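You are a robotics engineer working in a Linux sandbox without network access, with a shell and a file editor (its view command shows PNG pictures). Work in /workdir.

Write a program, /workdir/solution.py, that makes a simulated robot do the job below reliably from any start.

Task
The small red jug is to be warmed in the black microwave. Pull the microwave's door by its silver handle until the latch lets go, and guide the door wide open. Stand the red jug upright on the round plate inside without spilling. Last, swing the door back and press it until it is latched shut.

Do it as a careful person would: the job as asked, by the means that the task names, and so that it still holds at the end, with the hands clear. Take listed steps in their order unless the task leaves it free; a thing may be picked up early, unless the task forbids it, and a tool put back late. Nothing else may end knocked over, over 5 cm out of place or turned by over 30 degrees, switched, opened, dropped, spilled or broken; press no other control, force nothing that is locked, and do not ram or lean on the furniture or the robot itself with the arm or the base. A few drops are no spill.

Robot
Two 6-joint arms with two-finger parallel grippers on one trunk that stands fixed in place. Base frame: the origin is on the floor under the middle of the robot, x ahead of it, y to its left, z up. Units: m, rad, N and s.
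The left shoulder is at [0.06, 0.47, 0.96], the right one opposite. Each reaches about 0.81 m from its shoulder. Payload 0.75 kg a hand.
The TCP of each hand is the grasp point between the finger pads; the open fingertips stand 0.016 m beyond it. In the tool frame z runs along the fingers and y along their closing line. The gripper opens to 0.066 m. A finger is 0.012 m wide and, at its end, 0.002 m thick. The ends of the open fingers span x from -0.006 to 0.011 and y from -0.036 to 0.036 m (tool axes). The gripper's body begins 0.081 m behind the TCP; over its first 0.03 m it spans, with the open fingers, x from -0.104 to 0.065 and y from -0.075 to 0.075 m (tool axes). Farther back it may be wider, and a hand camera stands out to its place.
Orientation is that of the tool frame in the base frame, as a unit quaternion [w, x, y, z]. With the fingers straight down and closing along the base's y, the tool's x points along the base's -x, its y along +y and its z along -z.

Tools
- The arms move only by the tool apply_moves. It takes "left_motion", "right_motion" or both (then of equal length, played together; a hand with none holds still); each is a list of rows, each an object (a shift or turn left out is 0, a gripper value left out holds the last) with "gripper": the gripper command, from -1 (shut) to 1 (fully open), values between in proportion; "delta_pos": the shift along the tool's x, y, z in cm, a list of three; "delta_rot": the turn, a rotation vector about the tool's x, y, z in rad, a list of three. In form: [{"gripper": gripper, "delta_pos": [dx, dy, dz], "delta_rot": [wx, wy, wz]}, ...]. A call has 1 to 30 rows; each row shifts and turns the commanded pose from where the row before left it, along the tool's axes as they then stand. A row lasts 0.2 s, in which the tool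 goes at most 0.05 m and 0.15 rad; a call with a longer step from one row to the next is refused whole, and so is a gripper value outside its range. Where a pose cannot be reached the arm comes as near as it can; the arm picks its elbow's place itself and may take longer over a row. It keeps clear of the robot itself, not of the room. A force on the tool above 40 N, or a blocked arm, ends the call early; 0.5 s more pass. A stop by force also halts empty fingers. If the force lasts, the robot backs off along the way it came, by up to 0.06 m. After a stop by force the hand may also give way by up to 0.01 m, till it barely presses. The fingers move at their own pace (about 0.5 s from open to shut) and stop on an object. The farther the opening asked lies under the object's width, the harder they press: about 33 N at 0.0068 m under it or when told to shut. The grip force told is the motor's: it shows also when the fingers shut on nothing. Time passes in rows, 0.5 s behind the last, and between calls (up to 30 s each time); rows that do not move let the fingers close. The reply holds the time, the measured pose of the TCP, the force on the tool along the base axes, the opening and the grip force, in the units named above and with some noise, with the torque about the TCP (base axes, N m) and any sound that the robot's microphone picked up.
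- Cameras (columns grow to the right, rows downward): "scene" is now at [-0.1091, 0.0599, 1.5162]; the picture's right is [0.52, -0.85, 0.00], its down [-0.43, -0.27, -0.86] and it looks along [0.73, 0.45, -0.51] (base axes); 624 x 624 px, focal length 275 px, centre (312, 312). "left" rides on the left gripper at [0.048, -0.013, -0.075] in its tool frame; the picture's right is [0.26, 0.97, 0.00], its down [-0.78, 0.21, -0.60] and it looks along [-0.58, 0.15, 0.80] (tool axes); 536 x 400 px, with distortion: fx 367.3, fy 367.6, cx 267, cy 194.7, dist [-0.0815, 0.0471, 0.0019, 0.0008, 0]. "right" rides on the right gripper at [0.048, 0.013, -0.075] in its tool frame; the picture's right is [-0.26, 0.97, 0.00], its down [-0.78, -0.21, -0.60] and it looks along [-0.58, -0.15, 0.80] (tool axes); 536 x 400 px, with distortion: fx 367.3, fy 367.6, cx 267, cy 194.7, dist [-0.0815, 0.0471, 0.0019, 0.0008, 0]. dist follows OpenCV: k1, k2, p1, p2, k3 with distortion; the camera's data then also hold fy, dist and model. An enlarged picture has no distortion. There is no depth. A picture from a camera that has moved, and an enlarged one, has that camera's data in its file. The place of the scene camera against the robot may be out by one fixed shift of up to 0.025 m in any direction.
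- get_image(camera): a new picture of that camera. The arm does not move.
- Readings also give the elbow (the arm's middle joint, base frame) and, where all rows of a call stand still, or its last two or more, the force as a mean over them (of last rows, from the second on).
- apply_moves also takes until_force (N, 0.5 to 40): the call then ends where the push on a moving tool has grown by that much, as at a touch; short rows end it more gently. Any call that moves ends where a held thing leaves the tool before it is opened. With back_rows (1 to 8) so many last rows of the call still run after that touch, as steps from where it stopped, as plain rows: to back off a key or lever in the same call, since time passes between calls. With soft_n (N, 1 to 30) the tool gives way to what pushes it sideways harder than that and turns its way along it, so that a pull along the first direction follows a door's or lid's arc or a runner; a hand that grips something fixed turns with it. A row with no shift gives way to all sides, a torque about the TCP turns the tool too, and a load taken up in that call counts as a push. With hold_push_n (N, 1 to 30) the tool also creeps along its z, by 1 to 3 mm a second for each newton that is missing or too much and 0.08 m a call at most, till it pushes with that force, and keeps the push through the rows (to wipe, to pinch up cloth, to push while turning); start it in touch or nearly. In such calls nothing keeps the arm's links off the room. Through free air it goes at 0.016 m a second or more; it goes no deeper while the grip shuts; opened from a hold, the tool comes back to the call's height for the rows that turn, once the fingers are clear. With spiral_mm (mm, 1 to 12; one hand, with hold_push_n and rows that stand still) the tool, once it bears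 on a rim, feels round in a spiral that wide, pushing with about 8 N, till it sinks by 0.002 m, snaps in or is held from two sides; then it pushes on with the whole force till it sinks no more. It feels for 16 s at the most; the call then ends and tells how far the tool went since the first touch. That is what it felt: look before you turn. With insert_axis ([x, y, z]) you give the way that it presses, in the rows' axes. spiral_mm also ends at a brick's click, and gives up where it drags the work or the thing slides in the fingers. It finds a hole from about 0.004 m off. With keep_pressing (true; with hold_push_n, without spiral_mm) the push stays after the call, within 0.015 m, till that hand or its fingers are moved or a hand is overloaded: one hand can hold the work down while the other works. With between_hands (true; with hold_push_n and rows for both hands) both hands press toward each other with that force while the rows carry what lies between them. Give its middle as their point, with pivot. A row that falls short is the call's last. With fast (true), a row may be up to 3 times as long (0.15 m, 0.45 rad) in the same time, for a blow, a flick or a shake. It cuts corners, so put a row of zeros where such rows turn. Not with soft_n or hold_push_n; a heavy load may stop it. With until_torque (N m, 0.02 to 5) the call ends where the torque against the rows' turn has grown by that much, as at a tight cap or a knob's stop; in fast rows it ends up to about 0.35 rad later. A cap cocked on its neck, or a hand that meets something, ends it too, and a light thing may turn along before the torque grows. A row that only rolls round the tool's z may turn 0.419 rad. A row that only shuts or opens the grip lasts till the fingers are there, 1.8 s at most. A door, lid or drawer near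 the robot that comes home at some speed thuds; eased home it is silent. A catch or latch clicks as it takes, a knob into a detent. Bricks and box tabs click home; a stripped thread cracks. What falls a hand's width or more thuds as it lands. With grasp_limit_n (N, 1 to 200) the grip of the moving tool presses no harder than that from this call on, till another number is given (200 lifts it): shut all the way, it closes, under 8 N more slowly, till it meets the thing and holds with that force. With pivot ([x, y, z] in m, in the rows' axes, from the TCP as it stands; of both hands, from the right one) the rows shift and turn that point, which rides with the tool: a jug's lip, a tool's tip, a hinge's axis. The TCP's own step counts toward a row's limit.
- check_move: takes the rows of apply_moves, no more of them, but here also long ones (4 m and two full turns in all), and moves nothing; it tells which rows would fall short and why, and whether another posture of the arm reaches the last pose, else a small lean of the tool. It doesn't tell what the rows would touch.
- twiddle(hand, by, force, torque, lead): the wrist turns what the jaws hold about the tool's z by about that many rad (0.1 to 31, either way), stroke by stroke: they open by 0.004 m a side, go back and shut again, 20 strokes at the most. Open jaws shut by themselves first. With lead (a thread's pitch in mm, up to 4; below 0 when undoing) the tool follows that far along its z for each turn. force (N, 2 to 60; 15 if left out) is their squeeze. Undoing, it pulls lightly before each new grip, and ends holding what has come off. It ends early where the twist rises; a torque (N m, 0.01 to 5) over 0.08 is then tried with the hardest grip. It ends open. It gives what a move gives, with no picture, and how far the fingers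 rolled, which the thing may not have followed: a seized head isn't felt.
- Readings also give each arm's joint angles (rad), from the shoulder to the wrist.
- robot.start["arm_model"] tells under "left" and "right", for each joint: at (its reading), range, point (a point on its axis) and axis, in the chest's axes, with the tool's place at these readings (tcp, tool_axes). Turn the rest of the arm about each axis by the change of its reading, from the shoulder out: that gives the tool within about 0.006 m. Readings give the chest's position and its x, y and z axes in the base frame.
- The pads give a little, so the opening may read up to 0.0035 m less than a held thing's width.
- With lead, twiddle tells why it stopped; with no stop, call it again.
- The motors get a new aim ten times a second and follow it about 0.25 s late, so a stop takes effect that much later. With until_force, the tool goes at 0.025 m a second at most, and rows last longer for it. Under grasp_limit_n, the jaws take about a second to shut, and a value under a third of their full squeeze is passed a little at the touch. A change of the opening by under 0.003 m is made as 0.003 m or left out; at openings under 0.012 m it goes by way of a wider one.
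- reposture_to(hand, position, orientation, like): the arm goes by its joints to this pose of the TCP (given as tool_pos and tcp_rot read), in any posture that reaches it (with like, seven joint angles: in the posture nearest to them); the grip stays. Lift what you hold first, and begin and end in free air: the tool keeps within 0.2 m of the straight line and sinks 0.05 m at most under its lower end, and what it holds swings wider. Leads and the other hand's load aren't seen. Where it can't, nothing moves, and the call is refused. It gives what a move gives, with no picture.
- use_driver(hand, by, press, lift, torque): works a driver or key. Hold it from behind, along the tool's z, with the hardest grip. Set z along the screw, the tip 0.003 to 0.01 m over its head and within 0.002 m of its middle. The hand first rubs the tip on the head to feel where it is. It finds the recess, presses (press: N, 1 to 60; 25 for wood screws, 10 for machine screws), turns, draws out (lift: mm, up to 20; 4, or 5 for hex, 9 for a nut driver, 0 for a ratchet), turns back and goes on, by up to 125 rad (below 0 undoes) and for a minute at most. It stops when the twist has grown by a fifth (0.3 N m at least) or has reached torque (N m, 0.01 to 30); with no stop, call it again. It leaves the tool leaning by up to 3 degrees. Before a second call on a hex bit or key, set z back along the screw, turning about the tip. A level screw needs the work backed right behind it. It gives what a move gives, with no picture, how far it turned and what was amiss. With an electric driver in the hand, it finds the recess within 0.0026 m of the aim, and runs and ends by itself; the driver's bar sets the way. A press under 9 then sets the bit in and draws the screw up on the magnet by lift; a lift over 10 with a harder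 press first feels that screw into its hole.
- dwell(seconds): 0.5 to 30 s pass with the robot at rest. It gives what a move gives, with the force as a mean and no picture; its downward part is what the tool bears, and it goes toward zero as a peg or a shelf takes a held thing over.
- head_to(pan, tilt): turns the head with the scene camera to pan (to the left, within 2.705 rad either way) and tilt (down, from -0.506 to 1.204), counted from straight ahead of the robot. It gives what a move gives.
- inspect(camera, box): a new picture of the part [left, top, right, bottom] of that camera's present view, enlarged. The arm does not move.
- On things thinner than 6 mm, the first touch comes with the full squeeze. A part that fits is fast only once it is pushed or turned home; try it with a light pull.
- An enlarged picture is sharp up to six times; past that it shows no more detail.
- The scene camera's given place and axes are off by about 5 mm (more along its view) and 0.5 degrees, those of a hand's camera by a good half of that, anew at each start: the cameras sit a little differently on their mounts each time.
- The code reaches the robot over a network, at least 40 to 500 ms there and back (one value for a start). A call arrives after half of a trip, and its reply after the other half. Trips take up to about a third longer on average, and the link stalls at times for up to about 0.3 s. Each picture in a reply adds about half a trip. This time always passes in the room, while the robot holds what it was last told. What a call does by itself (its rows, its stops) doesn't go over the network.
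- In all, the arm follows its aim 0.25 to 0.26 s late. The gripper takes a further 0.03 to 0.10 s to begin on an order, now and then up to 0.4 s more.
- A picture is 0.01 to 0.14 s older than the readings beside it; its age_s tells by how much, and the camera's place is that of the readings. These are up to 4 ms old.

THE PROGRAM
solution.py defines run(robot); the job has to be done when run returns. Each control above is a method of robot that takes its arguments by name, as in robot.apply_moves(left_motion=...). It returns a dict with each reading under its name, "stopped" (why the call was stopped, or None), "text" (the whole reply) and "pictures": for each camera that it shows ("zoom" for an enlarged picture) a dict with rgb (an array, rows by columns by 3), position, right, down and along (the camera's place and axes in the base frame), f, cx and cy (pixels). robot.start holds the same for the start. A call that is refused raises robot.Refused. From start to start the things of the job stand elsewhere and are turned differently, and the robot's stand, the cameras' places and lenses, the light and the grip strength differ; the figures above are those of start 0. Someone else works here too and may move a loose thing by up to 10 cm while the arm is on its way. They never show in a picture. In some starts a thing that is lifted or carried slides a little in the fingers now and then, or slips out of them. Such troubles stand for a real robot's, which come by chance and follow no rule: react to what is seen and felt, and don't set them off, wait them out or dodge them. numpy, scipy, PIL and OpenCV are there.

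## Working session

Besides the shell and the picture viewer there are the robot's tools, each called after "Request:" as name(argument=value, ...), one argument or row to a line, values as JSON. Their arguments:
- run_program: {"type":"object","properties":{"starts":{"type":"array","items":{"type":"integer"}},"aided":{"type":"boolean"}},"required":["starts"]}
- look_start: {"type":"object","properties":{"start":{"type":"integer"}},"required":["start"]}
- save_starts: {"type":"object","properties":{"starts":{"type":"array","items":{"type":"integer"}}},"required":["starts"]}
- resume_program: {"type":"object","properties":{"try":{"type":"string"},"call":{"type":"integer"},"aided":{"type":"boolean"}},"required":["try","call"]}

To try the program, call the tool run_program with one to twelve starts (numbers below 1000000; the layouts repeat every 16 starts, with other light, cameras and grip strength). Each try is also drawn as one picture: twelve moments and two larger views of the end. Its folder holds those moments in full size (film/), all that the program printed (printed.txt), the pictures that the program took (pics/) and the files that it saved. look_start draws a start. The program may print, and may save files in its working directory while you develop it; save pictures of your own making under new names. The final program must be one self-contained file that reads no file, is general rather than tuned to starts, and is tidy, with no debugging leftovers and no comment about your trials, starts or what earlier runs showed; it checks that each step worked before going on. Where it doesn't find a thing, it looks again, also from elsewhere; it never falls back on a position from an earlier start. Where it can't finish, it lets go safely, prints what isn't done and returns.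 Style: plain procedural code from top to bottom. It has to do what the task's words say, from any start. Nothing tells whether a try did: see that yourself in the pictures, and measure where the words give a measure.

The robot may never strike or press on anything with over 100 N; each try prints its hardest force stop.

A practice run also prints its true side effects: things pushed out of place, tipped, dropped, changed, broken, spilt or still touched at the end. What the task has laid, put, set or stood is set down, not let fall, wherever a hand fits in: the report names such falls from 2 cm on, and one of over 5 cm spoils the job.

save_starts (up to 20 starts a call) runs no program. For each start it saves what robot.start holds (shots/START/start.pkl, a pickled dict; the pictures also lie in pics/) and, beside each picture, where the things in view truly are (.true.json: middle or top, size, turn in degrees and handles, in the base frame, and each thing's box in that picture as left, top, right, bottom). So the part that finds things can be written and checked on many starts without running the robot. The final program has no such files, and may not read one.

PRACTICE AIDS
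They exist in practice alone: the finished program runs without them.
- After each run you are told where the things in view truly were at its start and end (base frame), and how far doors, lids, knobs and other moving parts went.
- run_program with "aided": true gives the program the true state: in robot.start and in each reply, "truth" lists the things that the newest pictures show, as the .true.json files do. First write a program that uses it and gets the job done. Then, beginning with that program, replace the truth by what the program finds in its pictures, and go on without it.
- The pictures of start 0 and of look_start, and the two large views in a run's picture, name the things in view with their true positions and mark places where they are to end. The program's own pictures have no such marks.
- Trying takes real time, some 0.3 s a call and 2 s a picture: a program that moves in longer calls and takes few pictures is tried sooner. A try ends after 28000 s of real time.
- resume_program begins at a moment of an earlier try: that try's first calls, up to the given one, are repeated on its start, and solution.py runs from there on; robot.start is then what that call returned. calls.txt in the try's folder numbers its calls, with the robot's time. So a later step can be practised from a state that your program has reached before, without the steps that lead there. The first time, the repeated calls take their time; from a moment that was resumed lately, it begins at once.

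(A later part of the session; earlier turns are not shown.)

```bash
cd /workdir; cat dev/src/f_oven.py dev/src/g_door.py
```

```text
# ---------------------------------------------------------------- where the oven and the hand truly are

MARKS = {'clock': np.array([0, -0.4297, 1.1091]), 'time': np.array([0, -0.4312, 1.0684]),
         'keys': np.array([0, -0.4308, 0.9302]), 'logo': np.array([0, -0.1794, 0.8972])}
# Places of the TCP with yaw, pitch and roll in degrees, from which the hand's camera sees the lettering.
VIEWS = [(-0.23, -0.43, 1.02, 5, 35, 0), (-0.28, -0.36, 1.04, -10, 45, 0), (-0.16, -0.18, 1.08, -50, 60, 0),
         (-0.14, -0.54, 0.97, 40, 30, 0), (-0.2, -0.54, 1.21, 15, 25, -80), (-0.16, -0.35, 1.04, -30, 45, 0),
         (-0.14, -0.44, 1.1, 5, 60, 0), (-0.14, -0.35, 0.93, -40, 10, 0), (-0.2, -0.34, 1.13, 5, 70, 40),
         (-0.24, -0.16, 1.04, 10, 15, 80), (-0.23, -0.44, 0.98, 35, 30, 40), (-0.12, -0.44, 1.06, 45, 30, 40),
         (-0.23, -0.33, 0.93, -45, 25, -40)]
# How far off the six joints, the shoulder's place and the camera's mount are likely to be.
LIKELY = np.r_[np.radians([3, 0.4, 0.5, 2, 1.5, 1.5]), 0.015, 0.015, 0.002, [0.004] * 3, [0.005] * 3]


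def lettering(name):
    """The look of a mark on the oven's front, a pixel to the millimetre."""
    half_w, half_h = {'clock': (36, 15), 'time': (18, 10), 'keys': (38, 9), 'logo': (40, 11)}[name]
    x, y = np.meshgrid(np.arange(-half_w, half_w + 1.0), np.arange(-half_h, half_h + 1.0))

    def bar(at, w, h):
        return np.clip(w + 0.5 - abs(x - at), 0, 1) * np.clip(h + 0.5 - abs(y), 0, 1)

    zeros = sum((np.hypot((x - at) / 7.5, y / 11) < 1) * (np.hypot((x - at) / 3, y / 7.5) > 1) for at in (-22, 7, 23))
    ink = {'clock': zeros + bar(-7.5, 2, 8) * (abs(y) > 2), 'time': bar(0, 9.5, 3),
           'keys': bar(-22, 6.5, 2) + bar(22, 9, 2.5), 'logo': bar(0, 32, 4)}[name]
    return cv2.GaussianBlur(ink.astype(np.float32), (0, 0), 1.2)


def find_mark(cam, name, reach):
    """The pixel at which a mark shows, or None."""
    ink = lettering(name)
    half = np.array(ink.shape[::-1]) // 2
    picture, _ = flat_view(cam, MARKS[name], -0.001 * Y, -0.001 * Z, half + reach)
    white = cv2.GaussianBlur(picture.min(2).astype(np.float32), (0, 0), 1.2)
    grain = np.random.default_rng(0).normal(0, 2, white.shape).astype(np.float32)
    score, at = peak(cv2.matchTemplate(white + grain, ink, cv2.TM_CCOEFF_NORMED))
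    place = MARKS[name] - 0.001 * np.array([0, *at])
    whole = flat_view(cam, place, -0.001 * Y, -0.001 * Z, half - 3)[1].all()
    return project(cam, place) if whole and score > (0.85 if name == 'logo' else 0.75) else None


def mark_misses(cam, seen):
    places = np.array([MARKS[name] for name in seen])
    grain = np.hypot(0.0005 * cam['f'] / np.linalg.norm(places - cam['position'], axis=1), 0.4)
    return ((project(cam, places) - list(seen.values())) / grain[:, None]).ravel()


def find_marks(cam, likely):
    """The marks that a picture shows, the camera's place as they tell it, and how badly they agree."""
    fitted, seen, cost = cam, {}, np.inf
    for name, reach in (('clock', 70), ('time', 7), ('keys', 25), ('logo', 35), *((name, 4) for name in MARKS)):
        seen[name] = find_mark(fitted, name, reach)
        if seen[name] is None:
            del seen[name]
        if 'clock' not in seen:
            return {}, cam, np.inf
        fit = least_squares(lambda x: np.r_[mark_misses(nudged(cam, x * likely), seen), x], np.zeros(6))
        fitted, cost = nudged(cam, fit.x * likely), fit.cost
    return seen, fitted, cost


def spot_oven(scene):
    """The shift and turn from the scene camera's given frame to the oven's, found by its lit clock."""
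    red, green, blue = cv2.split(scene['rgb'].astype(np.float32))
    dark_round = cv2.blur((scene['rgb'].max(2) < 110).astype(np.float32), (31, 31))
    glow = cv2.GaussianBlur(np.maximum(np.minimum(green, blue) - red, 0) * (blue > 150), (0, 0), 4) * dark_round ** 2
    for _ in range(3):
        pixel = cv2.minMaxLoc(glow)[3]
        cv2.circle(glow, pixel, 30, 0, -1)
        clock = point_at(scene, pixel, MARKS['clock'][2])
        zoom, fits = scene_zoom(scene, clock - 0.08 * Z, 125), []
        for yaw in np.arctan2(clock[1], clock[0]) + np.arange(-50, 51, 10) * DEG:
            cam = carried(zoom, MARKS['clock'] - about('z', -yaw) @ clock, about('z', -yaw))
            seen, fitted, cost = find_marks(cam, np.array([0.1, 0.1, 0.012, 0.008, 0.008, 0.15]))
            if len(seen) >= 3 and 'logo' in seen and cost < 25:
                fits.append((cost - 25 * len(seen), frame_between(zoom, fitted)))
        if fits:
            return min(fits, key=lambda fit: fit[0])[1]
    return None


def take_arm(hand):
    job.hand = hand
    job.read_shoulder = np.array([0.06, 0.47 if hand == 'left' else -0.47, 0.96])
    job.shoulder, job.offsets, job.trim = job.read_shoulder, np.zeros(6), np.zeros((2, 6))
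    job.lens = job.mount = relative({**job.robot.start['pictures'][hand], 'rgb': None}, read_pose(job.robot.start))
    start_afresh()


def find_oven():
    """Fold both arms out of the view, find the oven and take the arm that is nearer to it."""
    for hand, waist in (('left', 1.2), ('right', -1.2)):
        take_arm(hand)
        folded = np.array([waist, -0.4, 1.3, 0, 1.9, 0])
        follow(joint_ramp(job.q, np.r_[job.q[0], folded[1:]], folded), 0.04, 0.066)
    pan, tilt = job.reply['head pan, tilt']
    for turn, nod in ((0, 0), (0.25, 0.1), (-0.25, 0.1), (0.9, 0), (-0.9, 0)):
        job.robot.head_to(pan=pan + turn, tilt=tilt + nod)
        scene = job.robot.get_image(camera='scene')['pictures']['scene']
        job.scene_frame = spot_oven(scene)
        if job.scene_frame is not None:
            break
    require(job.scene_frame is not None, "the microwave wasn't found")
    shift, turn = job.scene_frame
    job.scene = carried(scene, shift, turn)
    take_arm('left' if (MARKS['logo'] - shift) @ turn[:, 1] > 0 else 'right')
    job.offsets[0] = np.arctan2(turn[1, 0], turn[0, 0])
    job.base_axes = about('z', job.offsets[0])
    job.shoulder = np.r_[(turn @ job.read_shoulder + shift)[:2], job.read_shoulder[2]]
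    fix_command()


def find_fingertips(cam):
    """Pairs of the open fingers' tips, in the tool's axes, and the pixels at which they show."""
    cam, tips = {**job.mount, 'rgb': cam['rgb']}, []
    for side in (-1, 1):
        tip = np.array([0.0025, 0.033 * side, FINGERTIP])
        slant = abs(tip[1] - cam['position'][1]) / 0.065
        score, place, _ = find_outline(cam, np.array([[11, -2], [0.5, -5], [0, 5], [9 * slant, 14]]),
                                       tip, side * Y, -X, (10, 10))
        if score > 0.6:
            tips.append((tip, project(cam, place)))
    return tips


def calibrate():
    """Fit the errors of the joints and of the hand's camera to its views of the fingers and the oven."""
    first, views, tips, errors = np.r_[job.offsets, job.shoulder, np.zeros(6)], [], [], np.zeros(15)

    def misses(errors):
        offsets, shoulder, change = np.split(first + errors * LIKELY, [6, 9])
        lens = nudged(job.mount, change)
        return np.concatenate([mark_misses(carried(lens, *pose_of(q + offsets, shoulder)), seen) for q, seen in views]
                              + [(project(lens, tip) - pixel) / 1.2 for tip, pixel in tips] + [errors])

    for *place, yaw, pitch, roll in VIEWS:
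        pose = np.array(place), facing(yaw * DEG, pitch * DEG, roll * DEG)
        q = solve(pose)
        if len(views) == 6 or q is None or abs(q[4]) < 0.35 or abs(q[3]) > 1.25 or clearance(q) < 0.04:
            continue
        follow(route(q), 0.04)
        cam = hand_picture()
        seen, _, cost = find_marks(cam, np.array([0.015] * 3 + [0.04] * 3))
        trace('view', place, list(seen), cost, cam=cam, seen=seen)
        if len(seen) < 2 or cost > 15:
            continue
        views.append((cam['q'], seen))
        errors = adopt(first, least_squares(misses, errors).x)
    require(len(views) >= 3, "the hand's camera didn't see the microwave's front")
    for yaw, pitch in ((0, 20), (-20, 15), (20, 25)):
        yaw = bearing([0.3, -0.3]) + yaw * DEG
        place = job.shoulder + 0.45 * heading(yaw) + 0.36 * Z
        travel((place, facing(yaw, pitch * DEG)))
        cam = hand_picture()
        tips += find_fingertips(cam)
        trace('tips', len(tips), cam=cam)
        if len({tip[1] for tip, _ in tips}) == 2:
            break
    fit = least_squares(misses, errors, loss='soft_l1', f_scale=2)
    adopt(first, fit.x)
    trace('calibrated', fit.cost, np.degrees(fit.x[:6] * LIKELY[:6]), job.shoulder, fit.x[9:] * LIKELY[9:], fit.fun.round(1))
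    require(len(tips) >= 2 and fit.cost < 100, "the pictures of the hand's camera don't agree")


def adopt(first, errors):
    offsets, job.shoulder, change = np.split(first + errors * LIKELY, [6, 9])
    job.q, job.offsets, job.lens = job.q + offsets - job.offsets, offsets, nudged(job.mount, change)
    return errors


# ---------------------------------------------------------------- the door

HANDLE = np.array([-0.038, -0.347, 1.04])


def handle_pose(angle, swing=None):
    """The hand on the handle. It may roll round the bar, from one slant to the door to another."""
    wide, pitch, first, last = swing or job.swing
    return about('z', -angle) @ HANDLE, facing(first + (last - first) * angle / wide - angle, pitch)


def door_arc(start, end):
    return [handle_pose(angle) for angle in np.linspace(start, end, int(abs(end - start) / (3 * DEG)) + 2)]


def swing_is_free(swing):
    q = solve(backed(handle_pose(0, swing), 0.05))
    for angle in np.linspace(0, swing[0], 13):
        path = None if q is None else joint_path(q, [handle_pose(angle, swing)])
        if path is None or abs(path[-1][4]) < 0.3 or clearance(path[-1], 0.012, DOOR[:1], angle) < 0.003:
            return False
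        q = path[-1]
    return joint_path(q, [backed(handle_pose(swing[0], swing), 0.05)]) is not None


def plan_swing():
    slants = sorted(((first, last) for first in range(-30, 41, 10) for last in range(first, 101, 10)),
                    key=lambda pair: abs(pair[0] - 20) + abs(pair[1] - 40))
    for wide in (92, 86, 80):
        for pitch in (45, 30, 15):
            for first, last in slants:
                swing = tuple(np.radians([wide, pitch, first, last]))
                if swing_is_free(swing):
                    return swing
    require(False, "the arm can't follow the door")


def holds_handle():
    return 0.007 < width() < 0.02


def take_handle():
    pose = handle_pose(job.door)
    travel(backed(pose, 0.05), 0.045)
    caught = settle(0.003) and reach(pose, pace=0.012) and grip(0.0) and holds_handle()
    trace('handle', job.door / DEG, width(), true_pose()[0] - pose[0])
    return caught


def leave_handle():
    if holds_handle():
        job.door = max(door_angle(), 0.0)
    glide(backed(let_go(0.035), 0.055), pace=0.012)


def door_angle():
    place = true_pose()[0]
    return wrap(np.arctan2(HANDLE[1], HANDLE[0]) - np.arctan2(place[1], place[0]))


def open_door():
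    """Pull the handle till the latch lets go, more briskly where it is stiff, and guide the door open."""
    job.swing = plan_swing()
    trace('swing', np.degrees(job.swing))
    for pace in (0.005, 0.01, 0.015, 0.015):
        if take_handle():
            if job.door < 3 * DEG:
                glide(*door_arc(job.door, 10 * DEG), pace=pace)
                trace('pulled', door_angle() / DEG, width(), job.heard, job.reply[job.hand + '_ft_force'])
            if holds_handle() and door_angle() > 3 * DEG:
                glide(*door_arc(max(door_angle(), 10 * DEG), job.swing[0]), pace=0.018)
            trace('swung', door_angle() / DEG, width(), job.heard, job.reply[job.hand + '_ft_force'], true_pose()[0] - handle_pose(door_angle())[0])
        leave_handle()
        if job.door > job.swing[0] - 5 * DEG:
            return
    require(False, "the door didn't open")


def shut_door():
    """Swing the door back and press it till its latch clicks, with a run-up where it is stiff."""
    for pace, depths in ((0.004, np.arange(0, 0.03, 0.004)), (0.01, [0.02]), (0.015, [0.03])):
        job.heard = ''
        if take_handle():
            glide(*door_arc(job.door, 7 * DEG), pace=0.018)
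            for depth in depths:
                arc = door_arc(7 * DEG, 0) if depth == depths[0] else []
                free = glide(*arc, moved(handle_pose(0), depth * X), pace=pace)
                trace('press', depth, door_angle() / DEG, width(), job.heard, job.reply[job.hand + '_ft_force'])
                if 'click' in job.heard or not free:
                    break
        leave_handle()
        if 'click' in job.heard and job.door < 2 * DEG:
            return
    require(False, "the door didn't latch")
```

```bash
cd /workdir; cat dev/src/h_findjug.py dev/src/i_carry.py
```

```text
# ---------------------------------------------------------------- seeing the jug

JUG_RADIUS, JUG_HEIGHT = 0.026, 0.065
# The middle line of its handle: how far out from the jug's axis, and how high.
JUG_HANDLE = np.array([[0.025, 0.056], [0.049, 0.056], [0.057, 0.052], [0.06, 0.044], [0.06, 0.032],
                       [0.057, 0.024], [0.049, 0.0205], [0.025, 0.0205]])


def jug_edges():
    """Points of the red body's outline with outward normals, along a view, across it and up."""
    edges = [[0, side * np.interp(z, [0, 0.025], [0.0235, JUG_RADIUS]), z, 0, side, 0]
             for side in (-1, 1) for z in np.linspace(0.004, 0.05, 12)]
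    for angle in np.linspace(-1, 1, 7):
        edges.append([*(-0.0235 * heading(angle)), 0, 0, -1])
        edges.append([*(-JUG_RADIUS * heading(angle) + 0.062 * Z), 0, 0, 1])
    return np.hsplit(np.array(edges), 2)


def redness(picture):
    red, green, _ = cv2.split(picture.astype(np.float32))
    return np.clip((red - green) / (red + green + 40) / 0.25, 0, 1)


def view_axes(cam, feet):
    ray = (feet - cam['position']) * [1, 1, 0]
    far = np.linalg.norm(ray, axis=-1, keepdims=True)
    across = np.cross(Z, ray / far) / np.sqrt(1 - np.minimum(JUG_RADIUS / far, 0.8) ** 2)
    return np.stack([ray / far, across, np.broadcast_to(Z, ray.shape)], -2)


def fit_jug(cam, guess, reach):
    """The middle of the jug's foot, within reach of the guess and at its height; None if it isn't there."""
    points, normals = jug_edges()
    layers = np.dstack([redness(cam['rgb']), cam['rgb'].astype(np.float32) / 255])
    scale = cam['f'] / np.linalg.norm(guess - cam['position'])
    for step in (0.005, 0.002, 0.0006):
        shifts = np.mgrid[-3 * reach:3 * reach:2 * step, -reach:reach:step, 0:1].reshape(3, -1).T
        feet = guess + shifts[np.hypot(*shifts.T[:2]) < max(reach, 0.05)] @ view_axes(cam, guess)
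        smooth = cv2.GaussianBlur(layers, (0, 0), max(0.6 * step * scale, 0.8))
        inner, outer = (cv2.remap(smooth, (project(cam, feet[:, None] + spots @ view_axes(cam, feet)) - 0.5)
                                  .astype(np.float32), None, cv2.INTER_LINEAR)
                        for spots in (points - step * normals, points + step * normals))
        score = (inner - outer)[..., 0].mean(1)
        if step == 0.005 and score.max() < 0.3:
            return None
        if step < 0.005:
            score = 0.3 * score + np.sqrt(np.linalg.norm((inner - outer)[..., 1:], axis=2)).mean(1)
        guess, reach = feet[score.argmax()], 3 * step
    return guess


def handle_scores(cam, foot, yaws):
    """For each yaw, how much red beside the body the handle would explain."""
    along, across, _ = view_axes(cam, foot)
    middle, far = foot + 0.035 * Z, (foot - cam['position']) @ along
    picture, inside = flat_view(cam, middle, 0.0005 * across, -0.0005 * Z, (160, 110))

    def drawn(points):
        rays = points - cam['position']
        flat = cam['position'] + rays * far / (rays @ along)[:, None] - middle
        return np.rint(np.c_[flat @ across, -flat[:, 2]] / 0.0005 + [160, 110]).astype(np.int32)

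    gain = (redness(picture) - 0.45) * inside
    body = [foot + (JUG_RADIUS + 0.0015) * heading(a) + z * Z for a in np.arange(24) * 15 * DEG for z in (0, 0.067)]
    cv2.fillConvexPoly(gain, cv2.convexHull(drawn(np.array(body))), 0)
    scores = []
    for yaw in yaws:
        line = drawn(foot + JUG_HANDLE @ [heading(yaw), Z])
        thickness = int(19 * far / (far + 0.05 * heading(yaw) @ along))
        scores.append(gain[cv2.polylines(np.zeros(gain.shape, np.uint8), [line], False, 1, thickness) > 0].sum())
    return np.array(scores) / 1000


def find_jug():
    """The scene camera's picture of the oven's top, and the foot of the jug on it."""
    middle = np.array([0.17, -0.26, OVEN_TOP])
    half = int(0.28 * job.scene['f'] / np.linalg.norm(middle - job.scene['position']))
    for aside in (0.0, 0.5, -0.5):
        if aside:
            travel(in_plane(job.shoulder + 0.3 * heading(bearing(middle) + aside) + 0.3 * Z, 20 * DEG))
        cam = oven_zoom(middle + 0.03 * Z, half)
        foot = fit_jug(cam, middle, 0.27)
        trace('jug', foot, cam=cam)
        if foot is not None:
            job.jug_box = [foot - [0.07, 0.07, 0.0], foot + [0.07, 0.07, JUG_HEIGHT]]
            return cam, foot
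    require(False, "the jug wasn't found")


def jug_ahead(foot, reach):
    """The hand's picture, and how far to the side of the given foot it shows the jug (None if it doesn't)."""
    cam = hand_picture()
    seen = fit_jug(cam, foot, reach)
    trace('ahead', None if seen is None else view_axes(cam, foot) @ (seen - foot), cam=cam)
    if seen is None:
        return cam, None
    return cam, (seen - foot) * np.linalg.norm(foot - cam['position']) / np.linalg.norm(seen - cam['position'])


def look_at_jug():
    """The jug's foot and the yaw of its handle, as both cameras see them with the hand before it."""
    _, foot = find_jug()
    for _ in range(4):
        back = max(0.15, distance(foot) - 0.6)
        travel(in_plane(foot - back * heading(bearing(foot)) + 0.09 * Z, 28 * DEG), 0.066)
        before, (scene, foot) = foot, find_jug()
        cam, shift = jug_ahead(foot, 0.02)
        if np.linalg.norm(foot - before) < 0.02 and shift is not None:
            yaws, across = np.arange(0, 360, 3) * DEG, view_axes(cam, foot)[1]
            scores = handle_scores(scene, foot, yaws) + handle_scores(cam, foot + (shift @ across) * across, yaws)
            return foot, yaws[scores.argmax()]
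    require(False, "the jug wasn't seen by both cameras")


# ---------------------------------------------------------------- carrying the jug

# How high on the jug to grip, the pitch, and the angles of its handle to the fingers that this allows.
# Between 45 and 105 degrees one finger passes through the handle.
GRASPS = ((0.04, 21, ((0, 105), (157, 180))), (0.047, 15, ((0, 45), (157, 180))))


def lifted(pose):
    return moved(backed(pose, 0.008), 0.01 * Z)


def plan_grasp(foot, yaw):
    """The height on the jug, the pitch and the pose of the best grasp; None if the jug is too far."""
    found = []
    for height, pitch, spans in GRASPS:
        for turn in np.arange(-45, 46, 3):
            angle = abs(wrap(yaw - bearing(foot) - turn * DEG)) / DEG
            pose = foot + height * Z, facing(bearing(foot) + turn * DEG, pitch * DEG)
            q = solve(lifted(pose))
            path = None if q is None else joint_path(q, [pose, backed(pose, 0.1)])
            if path is None or not any(low <= angle <= high for low, high in spans):
                continue
            if abs(turn) <= 3 or min(q[4] for q in path) > 0.25:
                hindrance = np.interp(angle, [20, 45, 105, 157, 175], [0, 15, 90, 35, 10])
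                found.append((hindrance + 0.7 * abs(turn) + 21 - pitch, height, pitch * DEG, pose))
    return min(found, key=lambda grasp: grasp[0])[1:] if found else None


def holds_jug():
    return 0.044 < width() < 0.056


def take_jug(foot, yaw, height, pitch, pose):
    """Grip the jug and lift it a little. False, with the hand open and clear, if that failed."""
    travel(backed(pose, 0.1), 0.066)
    _, shift = jug_ahead(foot, 0.02)
    if shift is None or abs(shift @ pose[1][:, 1]) > 0.008:
        return False
    glide(backed(pose, 0.045), pace=0.015)
    settle()
    if glide(pose, pace=0.008):
        settle()
        trace('at jug', true_pose()[0] - pose[0], cam=hand_picture())
        grip(0.0)
        trace('gripped', width(), true_pose()[0] - pose[0], cam=hand_picture())
        if holds_jug() and glide(lifted(pose), pace=0.004) and holds_jug():
            hold([foot + 0.055 * Z, foot + 0.045 * heading(yaw) + 0.055 * Z], [0.03, 0.022])
            job.jug_box = NOWHERE
            trace('lifted', width(), true_pose()[0] - pose[0], cam=hand_picture())
            return True
        glide(pose, pace=0.004)
    grip(0.066)
    glide(backed(pose, 0.1), pace=0.01)
    return False


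def plan_carry(height, pitch):
    """A spot on the plate, the way from above the oven to its mouth, and the way in from there."""
    start = pose_of(job.q)[0]
    high, low = OVEN_TOP + height + 0.035, PLATE[2] + height + 0.016
    drawn = start - 0.06 * heading(bearing(start))
    shifts = np.mgrid[-0.06:0.001:0.02, -0.06:0.061:0.02, 0:1].reshape(3, -1).T
    for shift in sorted(shifts, key=np.linalg.norm):
        spot = PLATE + shift
        inner = spot - 0.09 * heading(bearing(spot))
        for side in PLATE[1] + np.array([0, 0.03, -0.03, 0.06, -0.06]):
            mouth = np.array([-0.075, side, low])
            way = [np.r_[drawn[:2], high], np.r_[mouth[:2], high], mouth, np.r_[inner[:2], low], np.r_[spot[:2], low]]
            to_mouth = [in_plane(way[0], pitch)] + plane_line(way[:3], pitch)
            way_in = plane_line(way[2:], pitch)
            path = joint_path(job.q, to_mouth + way_in)
            if path is not None and all(clearance(q, 0.052) > 0.009 for q in path[:10:-3]):
                return spot, to_mouth, way_in
    require(False, 'the arm has no free way to the plate')


def put_jug_in(height, pitch):
    spot, to_mouth, way_in = plan_carry(height, pitch)
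    trace('carry', spot, to_mouth[-1][0])
    require(glide(*to_mouth, pace=0.015) and holds_jug(), 'the jug was lost on its way')
    settle(0.003)
    trace('mouth', width(), true_pose()[0] - to_mouth[-1][0], cam=hand_picture())
    require(glide(*way_in, pace=0.012) and holds_jug(), 'the jug was stopped in the oven')
    trace('inside', width(), true_pose()[0] - way_in[-1][0], cam=hand_picture())
    pose = in_plane(spot + height * Z, pitch)
    require(touch_down(pose, 0.012), "the jug didn't meet the plate")
    rest = let_go(0.066)
    trace('released', true_pose()[0] - pose[0])
    glide(backed(rest, 0.04), in_plane(spot - 0.09 * heading(bearing(spot)) + (height + 0.016) * Z, pitch), pace=0.012)
    _, shift = jug_ahead(spot, 0.02)
    glide(*[pose for pose in way_in[::-1] if distance(pose[0]) < distance(spot) - 0.095], to_mouth[-1])
    require(shift is not None, "the jug isn't seen standing on the plate")
```

```bash
cd /workdir; cat dev/src/j_drawer.py dev/src/k_spoon.py dev/src/x_log.py dev/src/r4.py
```

```text
# ---------------------------------------------------------------- the cutlery drawer

SHUT_PULL, DRAWER_OUT = np.array([-0.084, -0.233, 0.744]), 0.235


def find_pull():
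    """The middle of the brass pull of the drawer under the oven."""
    guess = SHUT_PULL - job.drawer * X
    bar = np.pad(np.full((15, 121), 1 / (15 * 121), np.float32), 10)
    for aside in (0.0, -0.8, 0.25):
        if aside:
            travel(in_plane(job.shoulder + 0.35 * heading(bearing(guess) + aside) + 0.35 * Z, 20 * DEG))
        picture, _ = flat_view(oven_zoom(guess, 70), guess, -0.001 * Y, -0.001 * X, (130, 90))
        red, _, blue = cv2.split(picture.astype(np.float32))
        brass = np.clip(4 * (red - blue) / (red + blue + 20), 0, 1)
        score, at = peak(cv2.matchTemplate(brass, bar, cv2.TM_CCOEFF))
        trace('pull', score, at, picture=picture)
        if score > 0.3:
            return guess - 0.001 * np.array([at[1], at[0], 0])
    require(False, "the drawer's pull wasn't found")


def pull_pose(pull, out):
    """The hand on the pull, one finger behind it; it stands steeper the nearer the drawer comes."""
    place, axes = in_plane(np.r_[SHUT_PULL[0] - out, pull[1:]], (40 + 175 * out) * DEG)
    closing = np.cross(axes[:, 2], Y)
    closing /= -np.sign(closing @ axes[:, 0]) * np.linalg.norm(closing)
    return place, np.c_[np.cross(closing, axes[:, 2]), closing, axes[:, 2]]


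def slide_drawer(out):
    """Take the drawer by its pull, ease it to that far out and let go."""
    for _ in range(3):
        pull = find_pull()
        job.drawer = SHUT_PULL[0] - pull[0]
        if abs(job.drawer - out) < (0.015 if out else 0.007):
            return
        pose = pull_pose(pull, job.drawer)
        travel(backed(pose, 0.14), 0.034)
        if reach(backed(pose, 0.03)) and reach(pose, pace=0.008) and 0.004 < grip(0.0) < 0.016:
            trace('on pull', width(), true_pose()[0] - pose[0])
            glide(*[pull_pose(pull, stop) for stop in np.linspace(job.drawer, out, 13)[1:-1]])
            aim = out - (0 if out else 0.004)
            for _ in range(4):
                free = glide(pull_pose(pull, aim), pace=0.005)
                job.drawer = SHUT_PULL[0] - true_pose()[0][0]
                trace('slid', aim, job.drawer, width(), true_pose()[0] - pull_pose(pull, out)[0], job.reply[job.hand + '_ft_force'], job.heard)
                if not free or abs(out - job.drawer) < (0.005 if out else 0.0015):
                    break
                aim += np.clip(out - job.drawer, -0.01, 0.01)
        glide(backed(let_go(0.03), 0.14), pace=0.015)
    require(False, "the drawer didn't slide")


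# ---------------------------------------------------------------- a spoon, to draw the jug within reach

SPOON_LENGTH, DRAWER_FLOOR = 0.194, 0.695
# Its outline from above, in mm from its middle.
SPOON = np.array([[-97, 6.5], *[[66 - 31 * np.cos(a), 19.5 * np.sin(a)] for a in np.linspace(0.13, 6.15, 19)],
                  [-97, -6.5], [-97, 6.5]])
# The two holds on its handle: how far from the end the fingertips are, and their pitch.
FROM_ABOVE, FROM_BEHIND = (0.066, 78 * DEG), (0.026, 16 * DEG)
# A spoon is given by the place of its handle's end, on what it lies on, and its yaw.
# Here it lies beside the oven with its handle over the sideboard's edge.
SPOON_REST = np.array([-0.115, -0.483, COUNTER_TOP]), -22 * DEG
RAKE_PITCH, RAKE_HEIGHT, CROOK = 24 * DEG, 0.028, 0.11


def spoon_pose(spoon, depth, pitch):
    axes = facing(spoon[1], pitch)
    return spoon[0] + depth * heading(spoon[1]) - FINGERTIP * axes[:, 2], axes


def find_spoon(guess, pitch):
    """Look for a spoon near the guess with the hand's camera, from one place after another."""
    end, yaw = guess
    along, across = heading(yaw), heading(yaw + np.pi / 2)
    for height, aside in ((0.13, 0.0), (0.11, 0.03), (0.11, -0.03)):
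        axes = facing(yaw, pitch)
        travel((end + 0.08 * along + aside * across - height * facing(yaw, pitch - 35 * DEG)[:, 2] + 0.03 * Z, axes), 0.066)
        cam = hand_picture()
        score, middle, turn = find_outline(cam, SPOON, end + SPOON_LENGTH / 2 * along + 0.003 * Z, along, across,
                                           (25, 30), np.arange(-9, 9.1, 1.5) * DEG)
        found = middle - SPOON_LENGTH / 2 * heading(yaw + turn) - 0.003 * Z, yaw + turn
        trace('spoon', score, found[0], found[1] / DEG, cam=cam)
        if score > 0.4:
            return found
    require(False, "no spoon was found")


def holds_spoon():
    return 0.004 < width() < 0.016


def grip_spoon(spoon):
    grip(0.0)
    trace('spoon gripped', width(), cam=hand_picture())
    require(holds_spoon(), "the spoon wasn't caught")
    hold([spoon[0] + far * heading(spoon[1]) + 0.012 * Z for far in (0.09, 0.13, 0.17)], [0.01, 0.01, 0.02])


def pick_spoon(spoon):
    """Take a spoon from above."""
    pose = spoon_pose(spoon, *FROM_ABOVE)
    glide(moved(pose, 0.012 * Z), opening=0.03)
    settle()
    require(touch_down(pose, 0.006), "the fingers didn't meet what the spoon lies on")
    grip_spoon(spoon)


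def lay_spoon(spoon):
    """Lay down a spoon that is held from above."""
    pose = spoon_pose(spoon, *FROM_ABOVE)
    glide(moved(pose, 0.015 * Z), pace=0.012)
    settle()
    touch_down(pose, 0.009)
    let_go(0.028)


def way_out(spoon):
    """From a spoon's place in the drawer to above the drawer, turned so that its bowl clears the sideboard."""
    place, axes = spoon_pose(spoon, *FROM_ABOVE)
    return [(place + 0.045 * Z, axes), (place + 0.07 * Z - 0.005 * X, facing(-30 * DEG, FROM_ABOVE[1])),
            (place + 0.11 * Z - 0.03 * X, facing(-40 * DEG, FROM_ABOVE[1])),
            (place + 0.2 * Z - 0.04 * X, facing(-40 * DEG, FROM_ABOVE[1]))]


def over_rest(spoon):
    return moved(spoon_pose(spoon, *FROM_ABOVE), 0.04 * Z - 0.06 * heading(spoon[1]))


def fetch_spoon():
    """Take a spoon from the drawer and lay it where it can be taken from behind."""
    slide_drawer(DRAWER_OUT)
    job.spoon_home = find_spoon((np.array([-job.drawer, -0.27, DRAWER_FLOOR]), 0.0), 108 * DEG)
    snapshot('drawer')
    travel(moved(spoon_pose(job.spoon_home, *FROM_ABOVE), 0.17 * Z))
    pick_spoon(job.spoon_home)
    require(glide(*way_out(job.spoon_home), over_rest(SPOON_REST), pace=0.015) and holds_spoon(), 'the spoon was lost')
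    trace('carried', width(), cam=hand_picture())
    lay_spoon(SPOON_REST)
    glide(over_rest(SPOON_REST))
    snapshot('staged')


def return_spoon():
    spoon = find_spoon(SPOON_REST, FROM_ABOVE[1])
    glide(over_rest(spoon), moved(spoon_pose(spoon, *FROM_ABOVE), 0.025 * Z), opening=0.03)
    pick_spoon(spoon)
    glide(moved(spoon_pose(spoon, *FROM_ABOVE), 0.025 * Z), over_rest(spoon), *way_out(job.spoon_home)[::-1], pace=0.015)
    require(holds_spoon(), 'the spoon was lost')
    lay_spoon(job.spoon_home)
    glide(moved(spoon_pose(job.spoon_home, *FROM_ABOVE), 0.17 * Z))
    snapshot('returned')
    slide_drawer(0.0)


def rake_pose(angle, far, lift):
    """The hand with the crook between the spoon's bowl and stem at that bearing and distance."""
    place = job.shoulder * [1, 1, 0] + (far - CROOK) * heading(angle)
    height = OVEN_TOP + RAKE_HEIGHT + lift + FINGERTIP * np.sin(RAKE_PITCH)
    return in_plane(place + height * Z, RAKE_PITCH)


def plan_stroke(foot, yaws):
    """Poses that slide the spoon in beside the jug, sweep it inward with the jug in its crook and draw it out."""
    far, angle, strokes = distance(foot), bearing(foot), []
    wrist_height = rake_pose(0, 0.6, 0.008)[0][2] + HAND * np.sin(RAKE_PITCH) - job.shoulder[2]
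    longest = np.sqrt((LONGEST - 0.002) ** 2 - wrist_height ** 2) + HAND * np.cos(RAKE_PITCH) + CROOK
    first = min(far + 0.006, longest)
    wait = 1.5 * max(far + 0.006 - first, 0.0)
    for side in (1, -1):
        for last in np.arange(0.66, min(first, far) - 0.015, 0.005):
            swept = (wait + 1.75 * (first - last)) / ((first + last) / 2)
            end = job.shoulder + last * heading(angle + side * swept)
            if end[0] > 0.075 and -0.44 < end[1] < -0.06:
                handle = max(-side * 0.066 * np.sin(yaw - angle) for yaw in yaws)
                strokes.append((last, handle, side, swept))
                break
    require(strokes, 'there is no room to draw the jug nearer')
    last, handle, side, swept = min(strokes)
    lane = angle - side * (max(handle, JUG_RADIUS) + 0.042) / far
    touch = angle - side * 0.03 / far
    turns = np.linspace(wait / far, swept, 8)
    clear = touch + side * (swept - 0.06 / last)
    trace('stroke', far, first, last, side, swept / DEG, handle)
    return ([rake_pose(lane, min(first, far) - 0.16, 0.04), rake_pose(lane, first - 0.04, 0.015), rake_pose(lane, first, 0.008)],
            [rake_pose(touch, first, 0.003)]
            + [rake_pose(touch + side * turn, r, 0) for turn, r in zip(turns, np.linspace(first, last, 8))],
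            [rake_pose(clear, last + 0.015, 0.008), rake_pose(clear, last - 0.03, 0.1), rake_pose(clear, last - 0.12, 0.1)])


def rake_jug():
    """Take the spoon from behind, draw the jug within reach and lay the spoon down again."""
    spoon = find_spoon(SPOON_REST, FROM_ABOVE[1])
    pose = moved(spoon_pose(spoon, *FROM_BEHIND), 0.0015 * Z)
    travel(moved(pose, 0.03 * Z - 0.06 * heading(spoon[1])), 0.036)
    glide(moved(pose, -0.04 * heading(spoon[1])), pose, pace=0.01)
    settle(0.001)
    trace('behind', true_pose()[0] - pose[0], cam=hand_picture())
    grip_spoon(spoon)
    glide(moved(pose, 0.03 * Z), moved(pose, 0.06 * Z - 0.15 * heading(spoon[1])), pace=0.012)
    trace('raised', width(), true_pose(), cam=hand_picture())
    snapshot('armed')
    for _ in range(5):
        cam, foot = find_jug()
        if distance(foot) < 0.685:
            break
        yaws = np.arange(0, 360, 6) * DEG
        scores = handle_scores(cam, foot, yaws)
        way_in, sweep, way_back = plan_stroke(foot, yaws[scores > scores.max() - 0.15])
        travel(way_in[0])
        if np.linalg.norm(find_jug()[1] - foot) > 0.01:
            continue
        glide(*way_in[1:], pace=0.015)
        settle(0.002)
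        trace('lane', true_pose(), cam=oven_zoom(foot, 60))
        glide(*sweep[:5], pace=0.008)
        trace('sweep', true_pose(), cam=oven_zoom(foot, 60))
        glide(*sweep[5:], pace=0.008)
        trace('swept', true_pose(), cam=oven_zoom(foot, 60))
        glide(*way_back, pace=0.015)
        require(holds_spoon(), 'the spoon was lost')
    pose = moved(spoon_pose(SPOON_REST, *FROM_BEHIND), 0.0015 * Z)
    travel(moved(pose, 0.06 * Z - 0.15 * heading(SPOON_REST[1])))
    glide(moved(pose, 0.03 * Z), moved(pose, 0.004 * Z), pace=0.012)
    settle()
    glide(pose, pace=0.004)
    trace('laid', width(), true_pose()[0] - pose[0], cam=hand_picture())
    let_go(0.036)
    glide(moved(pose, -0.04 * heading(SPOON_REST[1])), moved(pose, 0.03 * Z - 0.06 * heading(SPOON_REST[1])))
    snapshot('raked')


import pickle, base64, zlib
np.set_printoptions(precision=4, suppress=True, linewidth=250)
LOG = []
def trace(tag, *shown, **more):
    LOG.append(dict(tag=tag, shown=shown, clock=job.reply.get('clock'), truth=job.reply.get('truth'), **more))
    open('trace.txt', 'a').write(' '.join(['%.0f' % job.reply.get('clock', 0), tag] + [('%.4g' % s if isinstance(s, float) else str(s)) for s in shown]) + '\n')
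def snapshot(tag):
    state = {k: v for k, v in vars(job).items() if k not in ('robot', 'reply')}
    state['scene'] = {**job.scene, 'rgb': np.zeros((624, 624, 0))}
    pickle.dump(state, open('state_%s.pkl' % tag, 'wb'))
    trace('snapshot ' + tag)
def dump():
    pickle.dump(LOG, open('log.pkl', 'wb'))
def begin(robot):
    job.robot, job.reply, job.heard = robot, robot.start, ''
    job.door, job.drawer, job.load = 0.0, 0.0, np.zeros((0, 4))
    job.jug_box = [[0.0, -0.489, OVEN_TOP], [0.36, 0.0, 1.22]]
def record():
    q = read_joints()
    LOG.append(dict(tag='move', clock=job.reply.get('clock'), qm=q, qc=joints_for(job.aim, q, job.read_shoulder, True), F=job.reply[job.hand + '_ft_force'], M=job.reply.get(job.hand + '_moment'), shoulder=job.read_shoulder))
def run(robot):
    begin(robot)
    try:
        find_oven(); trace('oven', job.shoulder, job.offsets, job.scene['position'])
        calibrate()
        open_door()
        snapshot('open')
        job.spoon_home = None
        for _ in range(5):
            foot, yaw = look_at_jug()
            grasp = plan_grasp(foot, yaw)
            trace('plan', foot, yaw / DEG, distance(foot), grasp and (grasp[0], grasp[1] / DEG, grasp[2][1][:, 2]))
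            if grasp is None:
                if job.spoon_home is None:
                    fetch_spoon()
                rake_jug()
            elif take_jug(foot, yaw, *grasp):
                break
        put_jug_in(*grasp[:2])
        snapshot('placed')
        if job.spoon_home is not None:
            return_spoon()
        shut_door()
    finally:
        dump()
```

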